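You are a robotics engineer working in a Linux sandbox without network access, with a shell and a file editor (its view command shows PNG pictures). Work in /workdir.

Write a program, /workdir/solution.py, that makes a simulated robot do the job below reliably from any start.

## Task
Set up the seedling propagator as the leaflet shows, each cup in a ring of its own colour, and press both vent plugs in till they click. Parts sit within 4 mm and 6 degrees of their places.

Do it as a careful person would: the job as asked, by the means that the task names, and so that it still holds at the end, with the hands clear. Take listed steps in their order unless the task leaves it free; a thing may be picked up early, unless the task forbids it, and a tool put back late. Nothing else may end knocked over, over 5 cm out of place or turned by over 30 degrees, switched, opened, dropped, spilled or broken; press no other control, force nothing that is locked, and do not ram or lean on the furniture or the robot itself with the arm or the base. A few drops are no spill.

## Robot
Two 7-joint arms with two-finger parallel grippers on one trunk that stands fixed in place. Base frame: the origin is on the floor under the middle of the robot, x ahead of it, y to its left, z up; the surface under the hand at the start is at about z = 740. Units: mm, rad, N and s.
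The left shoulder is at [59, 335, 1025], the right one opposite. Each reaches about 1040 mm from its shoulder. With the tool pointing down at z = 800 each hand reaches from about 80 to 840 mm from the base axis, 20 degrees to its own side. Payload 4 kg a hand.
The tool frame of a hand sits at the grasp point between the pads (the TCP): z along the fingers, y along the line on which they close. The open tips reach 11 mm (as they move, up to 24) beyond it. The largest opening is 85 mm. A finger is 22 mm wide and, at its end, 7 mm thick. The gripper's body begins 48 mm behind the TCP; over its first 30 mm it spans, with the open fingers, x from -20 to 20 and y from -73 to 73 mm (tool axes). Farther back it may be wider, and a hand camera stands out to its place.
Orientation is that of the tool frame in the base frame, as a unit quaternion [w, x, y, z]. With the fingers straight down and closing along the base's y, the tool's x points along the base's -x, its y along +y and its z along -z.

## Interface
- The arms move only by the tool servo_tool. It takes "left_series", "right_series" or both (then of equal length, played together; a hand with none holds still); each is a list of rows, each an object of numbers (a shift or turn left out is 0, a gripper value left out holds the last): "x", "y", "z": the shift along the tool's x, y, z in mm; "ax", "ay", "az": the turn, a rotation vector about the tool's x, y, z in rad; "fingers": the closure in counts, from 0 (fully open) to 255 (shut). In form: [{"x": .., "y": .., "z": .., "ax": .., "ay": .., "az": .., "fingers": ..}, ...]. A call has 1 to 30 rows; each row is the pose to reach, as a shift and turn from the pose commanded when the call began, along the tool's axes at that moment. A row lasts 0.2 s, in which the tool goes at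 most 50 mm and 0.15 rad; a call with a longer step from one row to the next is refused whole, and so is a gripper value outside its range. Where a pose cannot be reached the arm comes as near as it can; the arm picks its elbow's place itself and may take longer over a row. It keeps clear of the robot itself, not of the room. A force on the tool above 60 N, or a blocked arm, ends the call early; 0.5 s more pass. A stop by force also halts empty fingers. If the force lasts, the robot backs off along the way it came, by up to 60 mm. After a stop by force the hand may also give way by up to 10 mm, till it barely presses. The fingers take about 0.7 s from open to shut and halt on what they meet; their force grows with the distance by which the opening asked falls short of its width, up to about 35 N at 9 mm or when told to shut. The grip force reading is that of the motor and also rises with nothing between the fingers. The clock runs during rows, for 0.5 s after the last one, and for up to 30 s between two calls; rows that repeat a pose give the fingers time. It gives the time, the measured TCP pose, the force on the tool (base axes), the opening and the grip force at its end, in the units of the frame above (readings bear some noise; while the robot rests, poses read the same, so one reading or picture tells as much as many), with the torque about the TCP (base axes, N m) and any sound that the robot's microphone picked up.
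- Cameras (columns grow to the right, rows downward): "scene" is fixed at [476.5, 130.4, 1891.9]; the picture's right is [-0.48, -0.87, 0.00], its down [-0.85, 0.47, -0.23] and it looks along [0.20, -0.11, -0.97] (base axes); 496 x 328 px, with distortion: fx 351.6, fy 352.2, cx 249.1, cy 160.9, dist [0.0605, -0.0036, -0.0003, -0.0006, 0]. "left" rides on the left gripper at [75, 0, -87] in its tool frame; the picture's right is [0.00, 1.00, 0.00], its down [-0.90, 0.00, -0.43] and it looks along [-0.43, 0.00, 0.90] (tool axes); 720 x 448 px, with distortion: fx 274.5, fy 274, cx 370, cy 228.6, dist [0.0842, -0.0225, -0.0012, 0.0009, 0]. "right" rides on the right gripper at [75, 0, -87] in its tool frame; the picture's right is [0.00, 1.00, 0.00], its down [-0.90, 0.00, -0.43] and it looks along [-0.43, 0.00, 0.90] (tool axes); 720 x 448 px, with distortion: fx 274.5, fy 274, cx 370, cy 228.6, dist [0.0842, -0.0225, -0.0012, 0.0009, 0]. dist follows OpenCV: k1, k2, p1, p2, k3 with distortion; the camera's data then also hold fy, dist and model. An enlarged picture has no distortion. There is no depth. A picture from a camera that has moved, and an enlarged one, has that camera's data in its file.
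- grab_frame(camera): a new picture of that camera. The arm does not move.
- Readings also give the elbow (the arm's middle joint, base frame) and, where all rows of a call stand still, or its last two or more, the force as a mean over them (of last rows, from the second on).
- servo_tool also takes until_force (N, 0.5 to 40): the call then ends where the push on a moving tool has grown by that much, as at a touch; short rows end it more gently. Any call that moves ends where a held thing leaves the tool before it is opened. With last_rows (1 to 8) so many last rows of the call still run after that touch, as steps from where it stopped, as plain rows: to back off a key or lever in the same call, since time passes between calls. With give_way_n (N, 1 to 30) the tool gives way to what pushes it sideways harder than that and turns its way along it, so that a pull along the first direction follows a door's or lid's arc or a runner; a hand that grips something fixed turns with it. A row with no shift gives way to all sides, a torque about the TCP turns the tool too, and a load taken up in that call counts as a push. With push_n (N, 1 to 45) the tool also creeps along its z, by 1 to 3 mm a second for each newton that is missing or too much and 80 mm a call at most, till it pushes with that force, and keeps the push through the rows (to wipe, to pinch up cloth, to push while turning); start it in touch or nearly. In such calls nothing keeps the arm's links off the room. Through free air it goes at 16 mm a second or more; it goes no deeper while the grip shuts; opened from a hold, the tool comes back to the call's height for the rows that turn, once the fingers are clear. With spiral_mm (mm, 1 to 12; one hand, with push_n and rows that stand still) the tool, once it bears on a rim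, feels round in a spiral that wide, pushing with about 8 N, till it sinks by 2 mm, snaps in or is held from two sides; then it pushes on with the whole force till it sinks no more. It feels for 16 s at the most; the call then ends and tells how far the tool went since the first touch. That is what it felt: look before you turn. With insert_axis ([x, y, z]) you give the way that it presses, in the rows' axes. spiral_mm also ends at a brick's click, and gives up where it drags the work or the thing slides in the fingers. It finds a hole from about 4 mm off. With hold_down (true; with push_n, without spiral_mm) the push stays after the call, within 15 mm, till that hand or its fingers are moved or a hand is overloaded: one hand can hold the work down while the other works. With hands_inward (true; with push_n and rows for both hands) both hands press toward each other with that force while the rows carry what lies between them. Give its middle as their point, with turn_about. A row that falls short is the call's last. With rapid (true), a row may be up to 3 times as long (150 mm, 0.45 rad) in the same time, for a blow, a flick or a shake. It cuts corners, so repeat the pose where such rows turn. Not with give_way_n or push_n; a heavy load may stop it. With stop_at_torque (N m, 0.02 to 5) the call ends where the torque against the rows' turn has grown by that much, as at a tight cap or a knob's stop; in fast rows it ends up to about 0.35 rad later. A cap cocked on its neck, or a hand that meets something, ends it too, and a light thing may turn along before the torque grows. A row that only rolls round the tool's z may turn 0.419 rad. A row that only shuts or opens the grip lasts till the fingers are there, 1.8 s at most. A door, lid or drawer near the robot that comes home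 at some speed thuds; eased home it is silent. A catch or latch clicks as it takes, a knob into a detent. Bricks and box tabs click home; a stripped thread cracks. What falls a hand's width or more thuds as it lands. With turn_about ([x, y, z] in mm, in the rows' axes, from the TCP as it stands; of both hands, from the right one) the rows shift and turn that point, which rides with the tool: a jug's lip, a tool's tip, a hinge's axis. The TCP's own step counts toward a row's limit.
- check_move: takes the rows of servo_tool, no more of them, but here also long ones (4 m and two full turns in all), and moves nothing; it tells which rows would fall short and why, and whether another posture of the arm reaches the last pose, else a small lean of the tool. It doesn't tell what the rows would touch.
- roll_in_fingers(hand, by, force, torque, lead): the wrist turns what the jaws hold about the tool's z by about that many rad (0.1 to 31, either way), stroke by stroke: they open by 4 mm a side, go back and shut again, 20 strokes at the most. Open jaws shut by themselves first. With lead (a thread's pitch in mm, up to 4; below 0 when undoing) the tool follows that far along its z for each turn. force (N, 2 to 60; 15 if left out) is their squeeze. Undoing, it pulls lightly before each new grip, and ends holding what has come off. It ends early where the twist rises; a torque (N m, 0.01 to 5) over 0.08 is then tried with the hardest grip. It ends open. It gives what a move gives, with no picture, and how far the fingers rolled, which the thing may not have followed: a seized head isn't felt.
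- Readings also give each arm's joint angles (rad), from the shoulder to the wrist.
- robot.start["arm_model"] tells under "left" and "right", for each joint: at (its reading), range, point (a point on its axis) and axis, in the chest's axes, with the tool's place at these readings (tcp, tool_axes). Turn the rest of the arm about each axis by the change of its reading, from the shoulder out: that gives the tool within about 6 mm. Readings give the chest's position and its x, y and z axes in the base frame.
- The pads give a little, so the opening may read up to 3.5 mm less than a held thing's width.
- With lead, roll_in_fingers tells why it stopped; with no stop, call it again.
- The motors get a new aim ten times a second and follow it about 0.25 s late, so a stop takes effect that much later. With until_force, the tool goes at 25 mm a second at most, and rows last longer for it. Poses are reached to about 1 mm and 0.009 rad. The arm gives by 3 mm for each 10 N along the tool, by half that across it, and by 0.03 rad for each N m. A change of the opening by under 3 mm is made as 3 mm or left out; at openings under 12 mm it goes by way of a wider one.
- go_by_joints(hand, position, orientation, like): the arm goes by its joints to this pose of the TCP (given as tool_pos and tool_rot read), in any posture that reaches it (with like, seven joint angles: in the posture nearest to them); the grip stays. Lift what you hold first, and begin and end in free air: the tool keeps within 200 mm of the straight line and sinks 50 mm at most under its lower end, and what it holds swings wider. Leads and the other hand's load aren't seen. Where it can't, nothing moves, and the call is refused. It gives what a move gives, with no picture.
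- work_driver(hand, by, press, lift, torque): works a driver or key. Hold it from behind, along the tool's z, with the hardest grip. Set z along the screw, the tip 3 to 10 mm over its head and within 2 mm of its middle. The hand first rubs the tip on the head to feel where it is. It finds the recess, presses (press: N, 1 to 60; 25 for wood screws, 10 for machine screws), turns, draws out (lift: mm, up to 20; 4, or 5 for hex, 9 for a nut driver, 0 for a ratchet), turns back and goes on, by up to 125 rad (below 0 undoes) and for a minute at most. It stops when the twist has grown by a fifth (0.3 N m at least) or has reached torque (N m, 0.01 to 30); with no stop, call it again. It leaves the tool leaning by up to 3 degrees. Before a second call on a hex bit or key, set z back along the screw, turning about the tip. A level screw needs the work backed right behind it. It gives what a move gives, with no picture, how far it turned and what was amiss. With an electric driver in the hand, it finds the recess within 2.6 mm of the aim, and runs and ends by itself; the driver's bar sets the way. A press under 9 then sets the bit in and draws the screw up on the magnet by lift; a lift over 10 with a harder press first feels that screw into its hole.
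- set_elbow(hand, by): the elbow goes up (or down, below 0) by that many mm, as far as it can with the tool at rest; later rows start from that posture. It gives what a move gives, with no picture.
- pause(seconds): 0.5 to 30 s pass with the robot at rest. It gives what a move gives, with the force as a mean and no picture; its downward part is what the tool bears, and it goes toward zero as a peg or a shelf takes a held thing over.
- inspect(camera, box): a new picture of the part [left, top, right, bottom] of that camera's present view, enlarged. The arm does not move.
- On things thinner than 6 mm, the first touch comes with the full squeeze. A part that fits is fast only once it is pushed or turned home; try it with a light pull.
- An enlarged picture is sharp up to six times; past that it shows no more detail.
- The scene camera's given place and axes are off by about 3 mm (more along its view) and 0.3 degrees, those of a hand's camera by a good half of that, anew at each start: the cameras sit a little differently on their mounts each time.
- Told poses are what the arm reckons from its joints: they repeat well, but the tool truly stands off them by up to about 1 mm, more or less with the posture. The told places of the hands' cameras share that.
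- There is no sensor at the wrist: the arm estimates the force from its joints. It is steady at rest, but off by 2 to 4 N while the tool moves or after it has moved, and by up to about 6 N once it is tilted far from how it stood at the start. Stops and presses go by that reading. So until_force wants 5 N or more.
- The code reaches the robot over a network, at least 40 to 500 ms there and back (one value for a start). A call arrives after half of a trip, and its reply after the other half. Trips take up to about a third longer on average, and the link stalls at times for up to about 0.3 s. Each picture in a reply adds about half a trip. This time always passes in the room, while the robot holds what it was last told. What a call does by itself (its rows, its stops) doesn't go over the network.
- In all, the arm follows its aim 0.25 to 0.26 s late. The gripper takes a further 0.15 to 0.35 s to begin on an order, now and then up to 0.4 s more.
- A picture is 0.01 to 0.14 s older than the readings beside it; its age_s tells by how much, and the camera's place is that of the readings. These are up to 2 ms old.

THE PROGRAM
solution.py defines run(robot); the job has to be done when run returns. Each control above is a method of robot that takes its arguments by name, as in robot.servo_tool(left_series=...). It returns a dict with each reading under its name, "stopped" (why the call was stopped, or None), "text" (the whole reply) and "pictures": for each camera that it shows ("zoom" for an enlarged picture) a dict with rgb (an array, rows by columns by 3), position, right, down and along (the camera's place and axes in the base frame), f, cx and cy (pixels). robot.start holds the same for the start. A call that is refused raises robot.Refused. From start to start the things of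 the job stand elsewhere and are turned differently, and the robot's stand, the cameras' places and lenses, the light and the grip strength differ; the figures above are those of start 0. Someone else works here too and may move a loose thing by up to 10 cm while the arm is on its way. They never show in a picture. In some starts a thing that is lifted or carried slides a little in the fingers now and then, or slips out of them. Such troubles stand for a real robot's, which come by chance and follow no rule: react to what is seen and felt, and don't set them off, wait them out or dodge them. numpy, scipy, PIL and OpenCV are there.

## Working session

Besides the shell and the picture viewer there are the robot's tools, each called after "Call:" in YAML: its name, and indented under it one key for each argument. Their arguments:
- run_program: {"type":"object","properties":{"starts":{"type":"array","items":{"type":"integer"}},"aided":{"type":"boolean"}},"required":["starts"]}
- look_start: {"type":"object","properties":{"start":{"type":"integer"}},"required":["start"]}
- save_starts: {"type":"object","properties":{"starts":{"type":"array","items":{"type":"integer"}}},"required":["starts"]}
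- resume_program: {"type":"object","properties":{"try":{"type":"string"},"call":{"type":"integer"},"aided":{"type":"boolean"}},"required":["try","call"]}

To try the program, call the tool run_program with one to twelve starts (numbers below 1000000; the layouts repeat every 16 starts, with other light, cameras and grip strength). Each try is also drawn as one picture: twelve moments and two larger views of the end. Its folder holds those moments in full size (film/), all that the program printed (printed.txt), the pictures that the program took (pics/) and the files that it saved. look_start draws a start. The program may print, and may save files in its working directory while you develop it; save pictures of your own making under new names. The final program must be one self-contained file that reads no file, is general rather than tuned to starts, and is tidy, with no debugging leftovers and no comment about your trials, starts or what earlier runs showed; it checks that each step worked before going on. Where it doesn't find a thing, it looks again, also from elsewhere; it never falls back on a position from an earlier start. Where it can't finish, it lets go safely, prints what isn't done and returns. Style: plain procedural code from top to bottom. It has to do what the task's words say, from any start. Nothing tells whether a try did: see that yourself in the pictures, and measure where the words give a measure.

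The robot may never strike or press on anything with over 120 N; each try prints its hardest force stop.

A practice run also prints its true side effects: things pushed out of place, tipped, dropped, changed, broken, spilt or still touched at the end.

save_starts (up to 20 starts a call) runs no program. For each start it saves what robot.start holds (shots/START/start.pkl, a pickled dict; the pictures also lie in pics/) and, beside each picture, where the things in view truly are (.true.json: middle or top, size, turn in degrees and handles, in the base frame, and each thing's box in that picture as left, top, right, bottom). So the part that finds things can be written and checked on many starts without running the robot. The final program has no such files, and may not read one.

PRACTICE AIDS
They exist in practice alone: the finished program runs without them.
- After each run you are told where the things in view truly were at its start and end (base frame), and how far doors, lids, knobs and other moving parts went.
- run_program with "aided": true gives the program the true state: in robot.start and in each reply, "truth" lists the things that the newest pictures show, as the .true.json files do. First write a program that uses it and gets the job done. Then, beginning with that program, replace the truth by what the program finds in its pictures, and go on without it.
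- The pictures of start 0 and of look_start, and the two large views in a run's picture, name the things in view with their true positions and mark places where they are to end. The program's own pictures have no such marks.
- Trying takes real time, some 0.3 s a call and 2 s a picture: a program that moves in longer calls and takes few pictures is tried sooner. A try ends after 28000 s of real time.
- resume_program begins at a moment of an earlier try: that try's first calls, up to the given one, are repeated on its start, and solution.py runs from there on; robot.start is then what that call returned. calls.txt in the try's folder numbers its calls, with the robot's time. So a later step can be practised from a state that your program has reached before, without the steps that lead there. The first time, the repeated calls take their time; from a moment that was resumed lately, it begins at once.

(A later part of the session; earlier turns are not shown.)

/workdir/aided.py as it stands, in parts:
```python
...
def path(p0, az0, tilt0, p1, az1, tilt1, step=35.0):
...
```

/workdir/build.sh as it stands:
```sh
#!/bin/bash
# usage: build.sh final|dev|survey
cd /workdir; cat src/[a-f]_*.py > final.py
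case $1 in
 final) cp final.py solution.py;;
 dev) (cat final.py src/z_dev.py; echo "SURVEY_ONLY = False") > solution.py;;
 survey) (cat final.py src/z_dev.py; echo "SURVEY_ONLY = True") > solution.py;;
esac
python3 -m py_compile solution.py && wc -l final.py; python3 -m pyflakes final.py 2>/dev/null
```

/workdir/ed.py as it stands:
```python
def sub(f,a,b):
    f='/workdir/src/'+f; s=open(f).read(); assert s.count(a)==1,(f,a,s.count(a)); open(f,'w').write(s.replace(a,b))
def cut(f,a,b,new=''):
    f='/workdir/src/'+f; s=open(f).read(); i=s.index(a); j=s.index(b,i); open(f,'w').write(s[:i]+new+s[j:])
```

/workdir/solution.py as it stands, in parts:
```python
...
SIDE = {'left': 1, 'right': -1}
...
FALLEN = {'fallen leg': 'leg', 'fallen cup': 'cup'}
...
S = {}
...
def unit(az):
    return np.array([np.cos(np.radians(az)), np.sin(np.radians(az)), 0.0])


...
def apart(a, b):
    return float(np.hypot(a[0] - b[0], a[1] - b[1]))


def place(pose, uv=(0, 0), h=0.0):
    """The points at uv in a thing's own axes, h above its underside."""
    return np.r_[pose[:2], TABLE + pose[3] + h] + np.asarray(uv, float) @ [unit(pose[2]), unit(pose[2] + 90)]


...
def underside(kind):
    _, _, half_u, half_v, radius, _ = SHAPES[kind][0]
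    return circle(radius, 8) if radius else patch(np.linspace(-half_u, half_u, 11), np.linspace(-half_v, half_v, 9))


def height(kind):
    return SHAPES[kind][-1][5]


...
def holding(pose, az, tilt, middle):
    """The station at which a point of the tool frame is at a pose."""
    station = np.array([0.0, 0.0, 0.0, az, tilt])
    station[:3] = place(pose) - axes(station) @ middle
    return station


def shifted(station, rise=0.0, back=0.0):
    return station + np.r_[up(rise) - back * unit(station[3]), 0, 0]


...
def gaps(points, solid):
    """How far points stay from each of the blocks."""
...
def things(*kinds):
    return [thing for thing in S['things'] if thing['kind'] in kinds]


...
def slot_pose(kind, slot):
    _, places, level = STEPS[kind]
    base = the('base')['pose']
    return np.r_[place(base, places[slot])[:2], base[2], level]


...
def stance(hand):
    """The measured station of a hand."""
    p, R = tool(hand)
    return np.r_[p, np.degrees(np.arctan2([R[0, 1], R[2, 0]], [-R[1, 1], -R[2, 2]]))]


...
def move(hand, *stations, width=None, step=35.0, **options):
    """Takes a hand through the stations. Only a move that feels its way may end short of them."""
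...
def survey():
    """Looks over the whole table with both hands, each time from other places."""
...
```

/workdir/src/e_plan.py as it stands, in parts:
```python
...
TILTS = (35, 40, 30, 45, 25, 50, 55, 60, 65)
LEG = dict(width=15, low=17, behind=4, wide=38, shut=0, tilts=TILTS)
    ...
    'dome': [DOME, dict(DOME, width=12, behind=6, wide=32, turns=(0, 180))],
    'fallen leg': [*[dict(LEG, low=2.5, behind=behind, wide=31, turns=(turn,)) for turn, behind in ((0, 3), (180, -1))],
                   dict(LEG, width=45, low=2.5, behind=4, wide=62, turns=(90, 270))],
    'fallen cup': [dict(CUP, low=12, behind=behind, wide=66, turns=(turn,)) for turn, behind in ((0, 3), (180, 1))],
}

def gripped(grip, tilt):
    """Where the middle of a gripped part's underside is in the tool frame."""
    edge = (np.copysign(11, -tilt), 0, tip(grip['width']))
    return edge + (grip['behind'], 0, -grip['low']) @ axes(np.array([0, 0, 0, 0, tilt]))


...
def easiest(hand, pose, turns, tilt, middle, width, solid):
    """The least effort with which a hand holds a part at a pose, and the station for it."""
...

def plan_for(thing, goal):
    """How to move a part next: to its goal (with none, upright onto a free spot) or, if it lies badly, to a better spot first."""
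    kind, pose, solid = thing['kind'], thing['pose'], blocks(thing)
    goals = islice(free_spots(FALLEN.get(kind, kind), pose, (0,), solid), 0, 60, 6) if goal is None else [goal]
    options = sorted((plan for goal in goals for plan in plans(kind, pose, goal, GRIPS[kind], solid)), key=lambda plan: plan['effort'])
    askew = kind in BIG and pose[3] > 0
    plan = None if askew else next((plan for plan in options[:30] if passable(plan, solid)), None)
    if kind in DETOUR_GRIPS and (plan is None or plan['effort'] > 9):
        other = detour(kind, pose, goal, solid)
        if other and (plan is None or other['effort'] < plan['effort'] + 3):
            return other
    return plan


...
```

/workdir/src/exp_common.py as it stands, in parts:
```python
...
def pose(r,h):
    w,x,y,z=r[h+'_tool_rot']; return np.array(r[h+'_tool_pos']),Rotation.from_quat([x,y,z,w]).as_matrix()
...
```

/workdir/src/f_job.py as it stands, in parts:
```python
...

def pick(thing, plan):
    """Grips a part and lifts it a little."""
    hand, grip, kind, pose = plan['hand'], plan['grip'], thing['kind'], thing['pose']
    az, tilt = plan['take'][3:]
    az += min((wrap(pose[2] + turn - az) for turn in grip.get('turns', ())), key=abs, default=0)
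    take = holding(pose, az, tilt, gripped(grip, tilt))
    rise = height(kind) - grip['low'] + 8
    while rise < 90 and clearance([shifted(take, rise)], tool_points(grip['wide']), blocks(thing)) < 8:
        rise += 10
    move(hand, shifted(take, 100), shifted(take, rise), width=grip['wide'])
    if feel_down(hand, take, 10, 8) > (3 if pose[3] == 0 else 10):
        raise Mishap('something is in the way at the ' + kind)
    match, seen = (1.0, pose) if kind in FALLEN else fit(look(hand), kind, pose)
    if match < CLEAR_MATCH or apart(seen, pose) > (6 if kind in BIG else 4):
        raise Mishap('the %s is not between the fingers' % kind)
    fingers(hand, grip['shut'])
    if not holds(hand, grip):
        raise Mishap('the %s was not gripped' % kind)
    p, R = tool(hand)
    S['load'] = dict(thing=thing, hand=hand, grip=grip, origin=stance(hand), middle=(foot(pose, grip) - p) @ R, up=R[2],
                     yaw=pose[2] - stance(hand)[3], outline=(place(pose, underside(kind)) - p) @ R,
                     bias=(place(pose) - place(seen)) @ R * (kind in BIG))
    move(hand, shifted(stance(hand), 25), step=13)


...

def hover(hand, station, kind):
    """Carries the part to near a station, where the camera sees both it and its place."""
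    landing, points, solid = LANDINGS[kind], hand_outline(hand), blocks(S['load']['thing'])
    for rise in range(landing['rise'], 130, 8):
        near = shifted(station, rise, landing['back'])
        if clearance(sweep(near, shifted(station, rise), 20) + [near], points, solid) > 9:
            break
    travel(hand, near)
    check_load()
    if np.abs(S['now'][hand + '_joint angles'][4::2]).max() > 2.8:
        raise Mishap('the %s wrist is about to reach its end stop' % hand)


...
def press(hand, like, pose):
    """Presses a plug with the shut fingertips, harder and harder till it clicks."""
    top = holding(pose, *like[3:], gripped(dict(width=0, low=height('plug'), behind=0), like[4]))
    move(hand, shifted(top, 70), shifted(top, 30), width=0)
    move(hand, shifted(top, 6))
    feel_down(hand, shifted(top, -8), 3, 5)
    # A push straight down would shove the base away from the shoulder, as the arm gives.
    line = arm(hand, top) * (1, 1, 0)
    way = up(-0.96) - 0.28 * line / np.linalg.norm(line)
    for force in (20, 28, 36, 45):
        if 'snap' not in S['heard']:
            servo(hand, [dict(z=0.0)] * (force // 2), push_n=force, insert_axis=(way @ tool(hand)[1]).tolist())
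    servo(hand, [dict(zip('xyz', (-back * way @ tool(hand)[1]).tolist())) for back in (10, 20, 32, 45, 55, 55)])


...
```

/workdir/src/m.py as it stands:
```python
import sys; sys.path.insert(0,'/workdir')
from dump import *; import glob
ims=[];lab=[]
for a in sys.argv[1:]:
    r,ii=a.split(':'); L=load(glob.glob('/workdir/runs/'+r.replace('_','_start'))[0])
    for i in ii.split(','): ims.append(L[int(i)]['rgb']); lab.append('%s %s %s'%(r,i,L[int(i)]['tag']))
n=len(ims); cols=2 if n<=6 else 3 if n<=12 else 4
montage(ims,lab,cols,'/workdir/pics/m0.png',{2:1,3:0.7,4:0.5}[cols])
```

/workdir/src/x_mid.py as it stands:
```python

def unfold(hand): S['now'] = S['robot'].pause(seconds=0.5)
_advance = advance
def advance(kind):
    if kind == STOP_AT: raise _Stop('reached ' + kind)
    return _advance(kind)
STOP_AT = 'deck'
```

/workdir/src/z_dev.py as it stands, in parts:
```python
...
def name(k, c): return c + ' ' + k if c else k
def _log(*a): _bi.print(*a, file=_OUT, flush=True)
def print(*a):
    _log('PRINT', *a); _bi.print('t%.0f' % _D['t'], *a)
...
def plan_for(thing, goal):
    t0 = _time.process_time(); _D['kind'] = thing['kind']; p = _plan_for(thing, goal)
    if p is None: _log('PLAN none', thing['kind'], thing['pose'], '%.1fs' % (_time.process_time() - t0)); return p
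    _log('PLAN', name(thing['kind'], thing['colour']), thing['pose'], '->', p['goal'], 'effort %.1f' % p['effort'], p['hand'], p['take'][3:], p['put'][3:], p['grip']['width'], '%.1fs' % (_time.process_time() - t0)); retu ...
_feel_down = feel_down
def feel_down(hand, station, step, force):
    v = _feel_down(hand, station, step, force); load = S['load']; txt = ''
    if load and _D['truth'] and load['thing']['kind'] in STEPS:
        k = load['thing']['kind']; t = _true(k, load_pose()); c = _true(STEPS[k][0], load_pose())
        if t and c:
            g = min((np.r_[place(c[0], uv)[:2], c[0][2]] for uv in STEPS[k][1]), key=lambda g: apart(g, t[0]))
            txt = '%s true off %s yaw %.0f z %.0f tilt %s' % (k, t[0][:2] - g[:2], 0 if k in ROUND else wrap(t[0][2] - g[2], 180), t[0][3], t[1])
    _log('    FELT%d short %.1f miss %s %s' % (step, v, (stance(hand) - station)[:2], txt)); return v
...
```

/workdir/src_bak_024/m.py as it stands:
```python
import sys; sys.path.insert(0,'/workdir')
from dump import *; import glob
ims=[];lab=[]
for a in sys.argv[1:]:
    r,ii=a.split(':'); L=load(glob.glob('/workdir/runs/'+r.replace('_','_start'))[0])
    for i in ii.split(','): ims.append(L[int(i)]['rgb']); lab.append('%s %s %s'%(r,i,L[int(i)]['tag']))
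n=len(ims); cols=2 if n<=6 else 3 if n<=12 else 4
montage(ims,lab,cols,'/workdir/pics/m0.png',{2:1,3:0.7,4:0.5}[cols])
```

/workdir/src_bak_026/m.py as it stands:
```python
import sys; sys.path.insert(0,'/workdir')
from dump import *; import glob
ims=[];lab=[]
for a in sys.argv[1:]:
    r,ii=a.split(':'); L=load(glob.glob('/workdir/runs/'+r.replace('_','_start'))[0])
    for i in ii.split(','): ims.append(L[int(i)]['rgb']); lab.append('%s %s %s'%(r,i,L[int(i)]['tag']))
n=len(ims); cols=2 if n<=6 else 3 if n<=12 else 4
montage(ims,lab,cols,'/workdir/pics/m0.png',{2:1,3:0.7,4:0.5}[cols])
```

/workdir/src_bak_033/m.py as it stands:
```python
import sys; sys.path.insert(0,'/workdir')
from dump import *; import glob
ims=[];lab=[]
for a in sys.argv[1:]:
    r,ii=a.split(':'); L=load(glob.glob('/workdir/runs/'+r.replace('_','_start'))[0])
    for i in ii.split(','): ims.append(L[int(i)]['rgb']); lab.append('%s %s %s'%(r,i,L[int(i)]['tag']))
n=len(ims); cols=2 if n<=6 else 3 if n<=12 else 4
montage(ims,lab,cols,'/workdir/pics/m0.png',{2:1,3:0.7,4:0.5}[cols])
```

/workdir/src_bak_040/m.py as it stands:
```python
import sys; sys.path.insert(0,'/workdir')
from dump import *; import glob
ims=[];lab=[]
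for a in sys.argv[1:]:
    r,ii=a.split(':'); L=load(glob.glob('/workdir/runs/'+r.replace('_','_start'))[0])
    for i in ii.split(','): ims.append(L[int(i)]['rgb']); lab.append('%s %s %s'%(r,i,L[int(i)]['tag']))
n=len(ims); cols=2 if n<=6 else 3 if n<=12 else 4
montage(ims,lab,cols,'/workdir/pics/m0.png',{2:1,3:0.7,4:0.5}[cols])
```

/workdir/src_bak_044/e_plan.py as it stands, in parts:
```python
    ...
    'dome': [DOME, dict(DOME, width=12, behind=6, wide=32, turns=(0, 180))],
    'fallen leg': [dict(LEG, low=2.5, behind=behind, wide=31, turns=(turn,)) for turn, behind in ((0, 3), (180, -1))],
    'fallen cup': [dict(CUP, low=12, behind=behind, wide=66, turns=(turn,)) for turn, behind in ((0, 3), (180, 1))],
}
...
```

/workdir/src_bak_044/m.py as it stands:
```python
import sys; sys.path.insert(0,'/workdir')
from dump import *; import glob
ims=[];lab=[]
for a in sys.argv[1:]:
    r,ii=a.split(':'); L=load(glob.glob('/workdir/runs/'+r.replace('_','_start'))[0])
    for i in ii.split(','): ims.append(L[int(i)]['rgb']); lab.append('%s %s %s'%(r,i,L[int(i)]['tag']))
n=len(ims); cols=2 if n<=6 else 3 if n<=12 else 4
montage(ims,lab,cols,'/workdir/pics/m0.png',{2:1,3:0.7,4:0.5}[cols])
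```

```bash
cd /workdir; grep -E "^PLAN" runs/045_start1015/log.txt | cut -c1-150 | head -8; grep -E "^STOCK" runs/045_start1015/log.txt | grep -o "fallen leg \[[^;]*" | head -8; grep -n "pic .* seated" runs/045_start1015/log.txt | head -3; python3 src/m.py 045_1015:12,13
```

```text
PLAN none fallen leg [ 847.5 -202.5  180.     4. ] 4.1s
PLAN leg [ 885.  -192.5    0.     4. ] -> [ 882.5 -191.5  -90.     4. ] effort 54.7 right [49.1 35. ] [ 9.2 35. ] 15 0.1s
PLAN leg [885.   5.   0.   4.] -> [882.5   6.5 -90.    4. ] effort 12.9 right [31. 55.] [41.2 55. ] 15 0.1s
PLAN none fallen leg [ 847.5 -202.5  180.     4. ] 3.9s
PLAN leg [ 885.  -192.5    0.     4. ] -> [ 884.1 -194.4  -89.4    4. ] effort 25.6 right [-0.9 35. ] [ 9. 35.] 15 0.1s
PLAN leg [760.   5.   0.   4.] -> [756.9   2.2 -89.4   4. ] effort 20.2 right [84.1 40. ] [14. 40.] 15 0.2s
PLAN leg [760.   5.   0.   4.] -> [ 884.1 -194.4  -89.4    4. ] effort 73.5 right [74.1 35. ] [ 9. 35.] 15 0.1s
PLAN leg [760.   5.   0.   4.] -> [756.9   2.2 -89.4   4. ] effort 20.2 right [84.1 40. ] [14. 40.] 15 0.2s
fallen leg [ 847.5 -202.5  180.     4. ] 0.75
fallen leg [ 845. -200.  180.    4.] 0.88
fallen leg [ 847.5 -202.5  180.     4. ] 0.83
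fallen leg [ 847.5 -200.   180.     4. ] 0.79
fallen leg [ 847.5 -202.5  180.     4. ] 0.80
fallen leg [ 847.5 -202.5  180.     4. ] 0.92
fallen leg [ 845. -200.  180.    4.] 0.89
fallen leg [ 847.5 -200.   180.     4. ] 0.86
116:  #35 pic 9 seated/look
158:  #56 pic 13 seated/look
194:  #73 pic 17 seated/look
```

View /workdir/pics/m0.png

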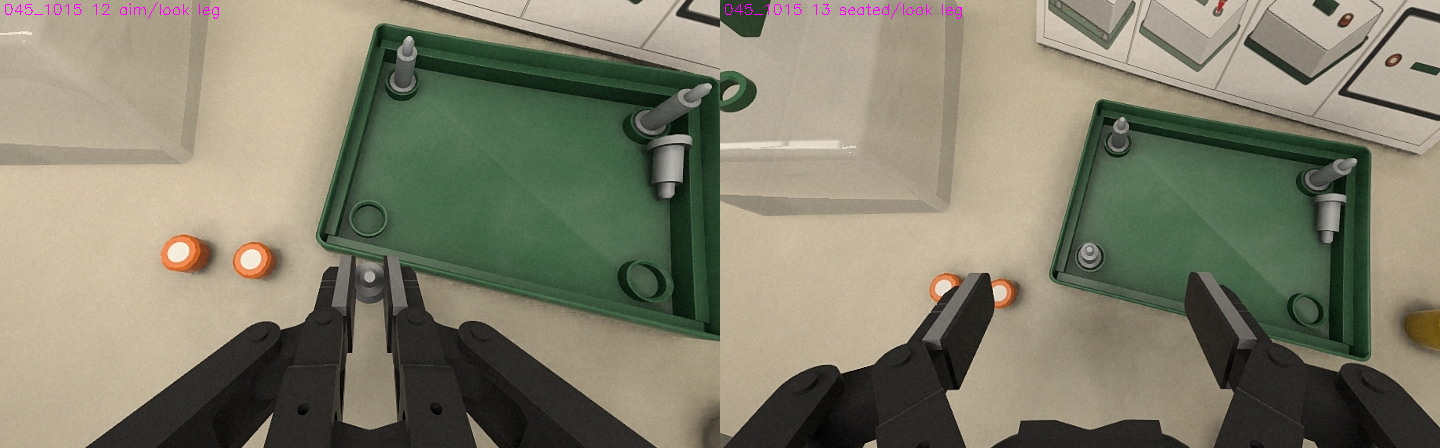

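```bash
cd /workdir; python3 - <<'EOF'
import sys; sys.path.insert(0,'/workdir/src'); sys.path.insert(0,'/workdir')
from ed import *
sub('e_plan.py', """    'fallen leg': [*[dict(LEG, low=2.5, behind=behind, wide=31, turns=(turn,)) for turn, behind in ((0, 3), (180, -1))],
                   dict(LEG, width=45, low=2.5, behind=4, wide=62, turns=(90, 270))],
""", """    'fallen leg': [dict(LEG, low=2.5, behind=behind, wide=31, turns=(turn,)) for turn, behind in ((0, 3), (180, -1))],
""")
sub('e_plan.py', """

def gripped(grip, tilt):""", """# The shut fingertips on top of a part, to press it in or to roll it.
TOUCHES = {kind: dict(width=0, low=top, behind=0) for kind, top in (('plug', 19), ('fallen leg', 16), ('fallen cup', 45))}


def gripped(grip, tilt):""")
sub('e_plan.py', """def plan_for(thing, goal):""", '''def rolling(kind, pose, solid):
    """A plan to roll a fallen part that lies too tight for a grip toward the side where it has more room."""
    ways = [side * unit(pose[2] + 90) for side in (-1, 1)]
    way = max(ways, key=lambda way: np.minimum(gaps(place(pose, underside(kind), 6) + 20 * way, solid), 20).sum())
    options = [(*easiest(hand, pose, None, tilt, gripped(TOUCHES[kind], tilt), 0, solid), hand) for hand in SIDE for tilt in TILTS]
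    cost, take, hand = min(options, key=lambda option: option[0])
    return dict(effort=cost + 25, hand=hand, take=take, goal=pose, way=way) if cost < 60 else None


def plan_for(thing, goal):''')
sub('e_plan.py', """            return other
    return plan
""", """            plan = other
    if kind in FALLEN and (plan is None or plan['effort'] > 25):
        return rolling(kind, pose, solid) or plan
    return plan
""")
sub('f_job.py', """def hover(hand, station, kind):""", '''def roll_clear(thing, plan):
    """Rolls a fallen part aside under the shut fingertips in short strokes; it goes half as far as they do."""
    hand, way, (az, tilt) = plan['hand'], np.r_[plan['way'], 0, 0], plan['take'][3:]
    top = holding(thing['pose'], az, tilt, gripped(TOUCHES[thing['kind']], tilt))
    move(hand, shifted(top, 90), shifted(top, 50), width=0)
    for along in (-3, 4, 11):
        move(hand, shifted(top + along * way, 14))
        feel_down(hand, shifted(top + along * way, -5), 3, 5)
        touch = shifted(stance(hand), -1.5)
        move(hand, touch, touch + 14 * way, touch + 14 * way, shifted(touch + 14 * way, 16), step=4)
    move(hand, shifted(stance(hand), 70), step=20)


def hover(hand, station, kind):''')
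sub('f_job.py', "gripped(dict(width=0, low=height('plug'), behind=0), like[4])", "gripped(TOUCHES['plug'], like[4])")
sub('f_job.py', """    pick(thing, plan)
    if slot is None:
""", """    if 'way' in plan:
        roll_clear(thing, plan)
        survey()
        return False
    pick(thing, plan)
    if slot is None:
""")
sub('z_dev.py', "    _log('PLAN', name(", "    if 'way' in p: _log('PLAN roll', thing['kind'], thing['pose'], p['way'], 'effort %.1f' % p['effort'], p['hand'], p['take'][3:]); return p\n    _log('PLAN', name(")
EOF
cat >> src/x_mid.py <<'EOF'
_ts2 = take_stock
def take_stock(pics):
    _ts2(pics)
    if S['surveys'] == 1:
        for t in things('leg'):
            for k in range(4):
                if t['pose'][3] == 4 and apart(t['pose'], slot_pose('leg', k)) < 6: t['slot'] = k
_roll = roll_clear
def roll_clear(thing, plan):
    f = lambda: [(t['centre'], t['tilt']) for t in _D['truth'] if t['tilt'] > 30]
    a = f(); _roll(thing, plan); print('ROLLED', a, f(), plan['way'], plan['hand'], plan['take'][3:])
EOF
./build.sh dev; cat src/x_mid.py >> solution.py
```

```text
1335 final.py
```

Call:
resume_program:
  try: "042_start1015"
  call: 207
  aided: true

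```text
start 1015: the program ran to its end; ended at 801 s after 162 calls; force stops 0; side effects: none; picture: runs/046_start1015/film.png
truly, at the start (base frame, mm): deck leg middle [655.0, 290.0, 762.0], turned 28.0 degrees; deck leg middle [592.0, -39.0, 762.0], turned -129.0 degrees; deck leg middle [677.0, -2.0, 762.0], turned -81.0 degrees; deck leg middle [569.0, 153.0, 762.0], turned -140.0 degrees; cup deck middle [908.0, -483.0, 756.0], turned -163.0 degrees; red seedling cup middle [634.0, -153.0, 782.0], turned 150.0 degrees; white seedling cup middle [669.0, -251.0, 782.0], turned 43.0 degrees; yellow seedling cup middle [597.0, -476.0, 782.0], turned 117.0 degrees; yellow seedling cup middle [767.0, -292.0, 782.0], turned -1.0 degrees; white seedling cup middle [621.0, -353.0, 782.0], turned -61.0 degrees; red seedling cup middle [701.0, -388.0, 782.0], turned -132.0 degrees; clear dome middle [867.0, 274.0, 805.0], turned 15.0 degrees; vent plug middle [706.0, 74.0, 749.0], turned 66.0 degrees; vent plug middle [699.0, 122.0, 749.0], turned -1.0 degrees
truly, at the end (base frame, mm): deck leg middle [759.0, 2.0, 766.0], turned 38.0 degrees; deck leg middle [886.0, -195.0, 766.0], turned -147.0 degrees; deck leg middle [760.0, -195.0, 766.0], turned 24.0 degrees; deck leg middle [884.0, 3.0, 766.0], turned -140.0 degrees; cup deck middle [908.0, -483.0, 756.0], turned -163.0 degrees; red seedling cup middle [634.0, -153.0, 782.0], turned 150.0 degrees; white seedling cup middle [669.0, -251.0, 782.0], turned 43.0 degrees; yellow seedling cup middle [597.0, -476.0, 782.0], turned 117.0 degrees; yellow seedling cup middle [767.0, -292.0, 782.0], turned -1.0 degrees; white seedling cup middle [621.0, -353.0, 782.0], turned -61.0 degrees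; red seedling cup middle [701.0, -388.0, 782.0], turned -132.0 degrees; clear dome middle [867.0, 274.0, 805.0], turned 15.0 degrees; vent plug middle [706.0, 74.0, 749.0], turned 66.0 degrees; vent plug middle [699.0, 122.0, 749.0], turned -1.0 degrees; propagator base middle [822.0, -96.0, 755.0], turned -90.0 degrees; leaflet middle [1059.0, -96.0, 873.0], turned -97.0 degrees
t480 ROLLED [([845.0, -205.0, 753.0], 97)] [([847.0, -185.0, 753.0], 97)] [ 0.  1. -0.] left [-52.5  65. ]
t553 Looking again, as the fallen leg was not gripped
t800 STOP reached deck
t800 calls 162 elbow-wall 179 lens {'l': 1.013, 'r': 0.998} cpu 136
```

```bash
cd /workdir; grep -E "^PLAN|^PRINT|EXAMINED|FELT|pick/fingers" runs/046_start1015/log.txt | cut -c1-170 | head -24; n=$(grep -B6 "was not gripped" runs/046_start1015/log.txt | grep -o "pic [0-9]*" | tail -1); echo $n; ls src/x_*
```

```text
PLAN roll fallen leg [ 845.  -202.5  180.     4. ] [ 0.  1. -0.] effort 31.2 left [-52.5  65. ]
    EXAMINED True fallen leg None [ 845. -205.  180.    4.] 0.87
    FELT3 short 4.4 miss [ 0.2 -1. ] 
    FELT3 short 4.6 miss [ 0.2 -0.7] 
    FELT3 short 4.8 miss [ 0.2 -0.8] 
PRINT ROLLED [([845.0, -205.0, 753.0], 97)] [([847.0, -185.0, 753.0], 97)] [ 0.  1. -0.] left [-52.5  65. ]
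PLAN fallen leg [ 845.  -182.5  195.     4. ] -> [620. -60. 205.   0.] effort 21.6 right [15. 25.] [25. 25.] 15 4.6s
    EXAMINED True fallen leg None [ 845.  -182.5  192.     4. ] 0.67
    FELT10 short -0.4 miss [-0.2  0.6] 
  #55 553 pick/fingers r [845.5, -181.9, 773.0] F[1.7, 0.0, 1.0] w21.5 el[425, -170, 1159] q[0.4, 1.2, 0.7, 0.9, -0.9, 0.8, 0.5]  
PRINT Looking again, as the fallen leg was not gripped
PLAN fallen leg [ 845. -180.  195.    4.] -> [620. -55. 205.   0.] effort 18.5 right [15. 40.] [25. 40.] 15 4.9s
    EXAMINED True fallen leg None [ 847.5 -182.5  198.     4. ] 0.69
    FELT10 short 0.2 miss [ 0.2 -0.1] 
  #80 621 pick/fingers r [842.2, -185.3, 774.0] F[2.9, -0.4, 2.6] w14.8 el[421, -243, 1223] q[0.3, 1.1, 0.2, 1.3, -1.2, 0.3, 1.2]  
    FELT4 short 0.4 miss [-0.3 -0.5] 
PLAN fallen leg [620. -55. 210.   0.] -> [620. -60.   0.   0.] effort 2.7 right [30. 60.] [113.9 -37. ] 15 0.3s
    EXAMINED True fallen leg None [620.  -57.5 204.    0. ] 0.98
    FELT10 short -0.2 miss [-0.2  0.2] 
  #118 710 pick/fingers r [608.2, -62.5, 764.3] F[1.1, 1.3, 1.7] w14.8 el[347, -95, 1223] q[0.7, 1.1, 0.3, 2.2, 0.0, -1.1, -0.3]  
    FELT4 short 4.9 miss [ 0.6 -0.2] 
PLAN leg [620.  -57.5   0.    0. ] -> [ 760.  -191.5  -90.     4. ] effort 8.8 right [24.1 30. ] [-9.3 30. ] 15 0.2s
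    EXAMINED True leg None [619.6 -60.5   0.    0. ] 1.00
    FELT10 short -0.3 miss [0.2 0.3] 
pic 13
src/x_chk.py
src/x_dip.py
src/x_drop.py
src/x_kick.py
src/x_low.py
src/x_mess.py
src/x_mid.py
src/x_noise.py
src/x_press.py
src/x_tuck.py
```

```bash
cd /workdir; ls; ls src; wc -l src/[a-f]_*.py; cat build.sh; ls runs | tail -15
```

```text
__pycache__
aided.py
basefit.pkl
build.sh
cls.pkl
devlib.py
domeR.pkl
domes.pkl
dump.py
ed.py
final.py
layouts.py
lens.pkl
log.txt
low.pkl
meas.py
mont.py
pics
plantest.py
prof
runs
shots
show.py
solution.py
solution_fallback_037.py
solution_fallback_042.py
src
src_bak_014
src_bak_021
src_bak_023
src_bak_024
src_bak_026
src_bak_033
src_bak_040
src_bak_044
src_old
start0
worlds.pkl
a_head.py
b_vision.py
c_world.py
d_motion.py
e_plan.py
exp_common.py
f_job.py
kick.py
m.py
st.py
stats.py
t1.py
t10.py
t11.py
t12.py
t13.py
t14.py
t15.py
t16.py
t17.py
t18.py
t19.py
t2.py
t20.py
t21.py
t22.py
t23.py
t24.py
t25.py
t26.py
t27.py
t28.py
t29.py
t3.py
t30.py
t31.py
t32.py
t33.py
t34.py
t35.py
t36.py
t4.py
t40.py
t41.py
t42.py
t43.py
t44.py
t45.py
t46.py
t47.py
t48.py
t5.py
t6.py
t7.py
t8.py
t9.py
vt.py
x_chk.py
x_dip.py
x_drop.py
x_kick.py
x_low.py
x_mess.py
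x_mid.py
x_noise.py
x_press.py
x_tuck.py
z_dev.py
  168 src/a_head.py
  257 src/b_vision.py
  155 src/c_world.py
  197 src/d_motion.py
  171 src/e_plan.py
  387 src/f_job.py
 1335 total
#!/bin/bash
# usage: build.sh final|dev|survey
cd /workdir; cat src/[a-f]_*.py > final.py
case $1 in
 final) cp final.py solution.py;;
 dev) (cat final.py src/z_dev.py; echo "SURVEY_ONLY = False") > solution.py;;
 survey) (cat final.py src/z_dev.py; echo "SURVEY_ONLY = True") > solution.py;;
esac
python3 -m py_compile solution.py && wc -l final.py; python3 -m pyflakes final.py 2>/dev/null
042_start1006
042_start1007
042_start1008
042_start1009
042_start1010
042_start1011
042_start1012
042_start1013
042_start1014
042_start1015
043_start1009
043_start1015
044_start1015
045_start1015
046_start1015
```

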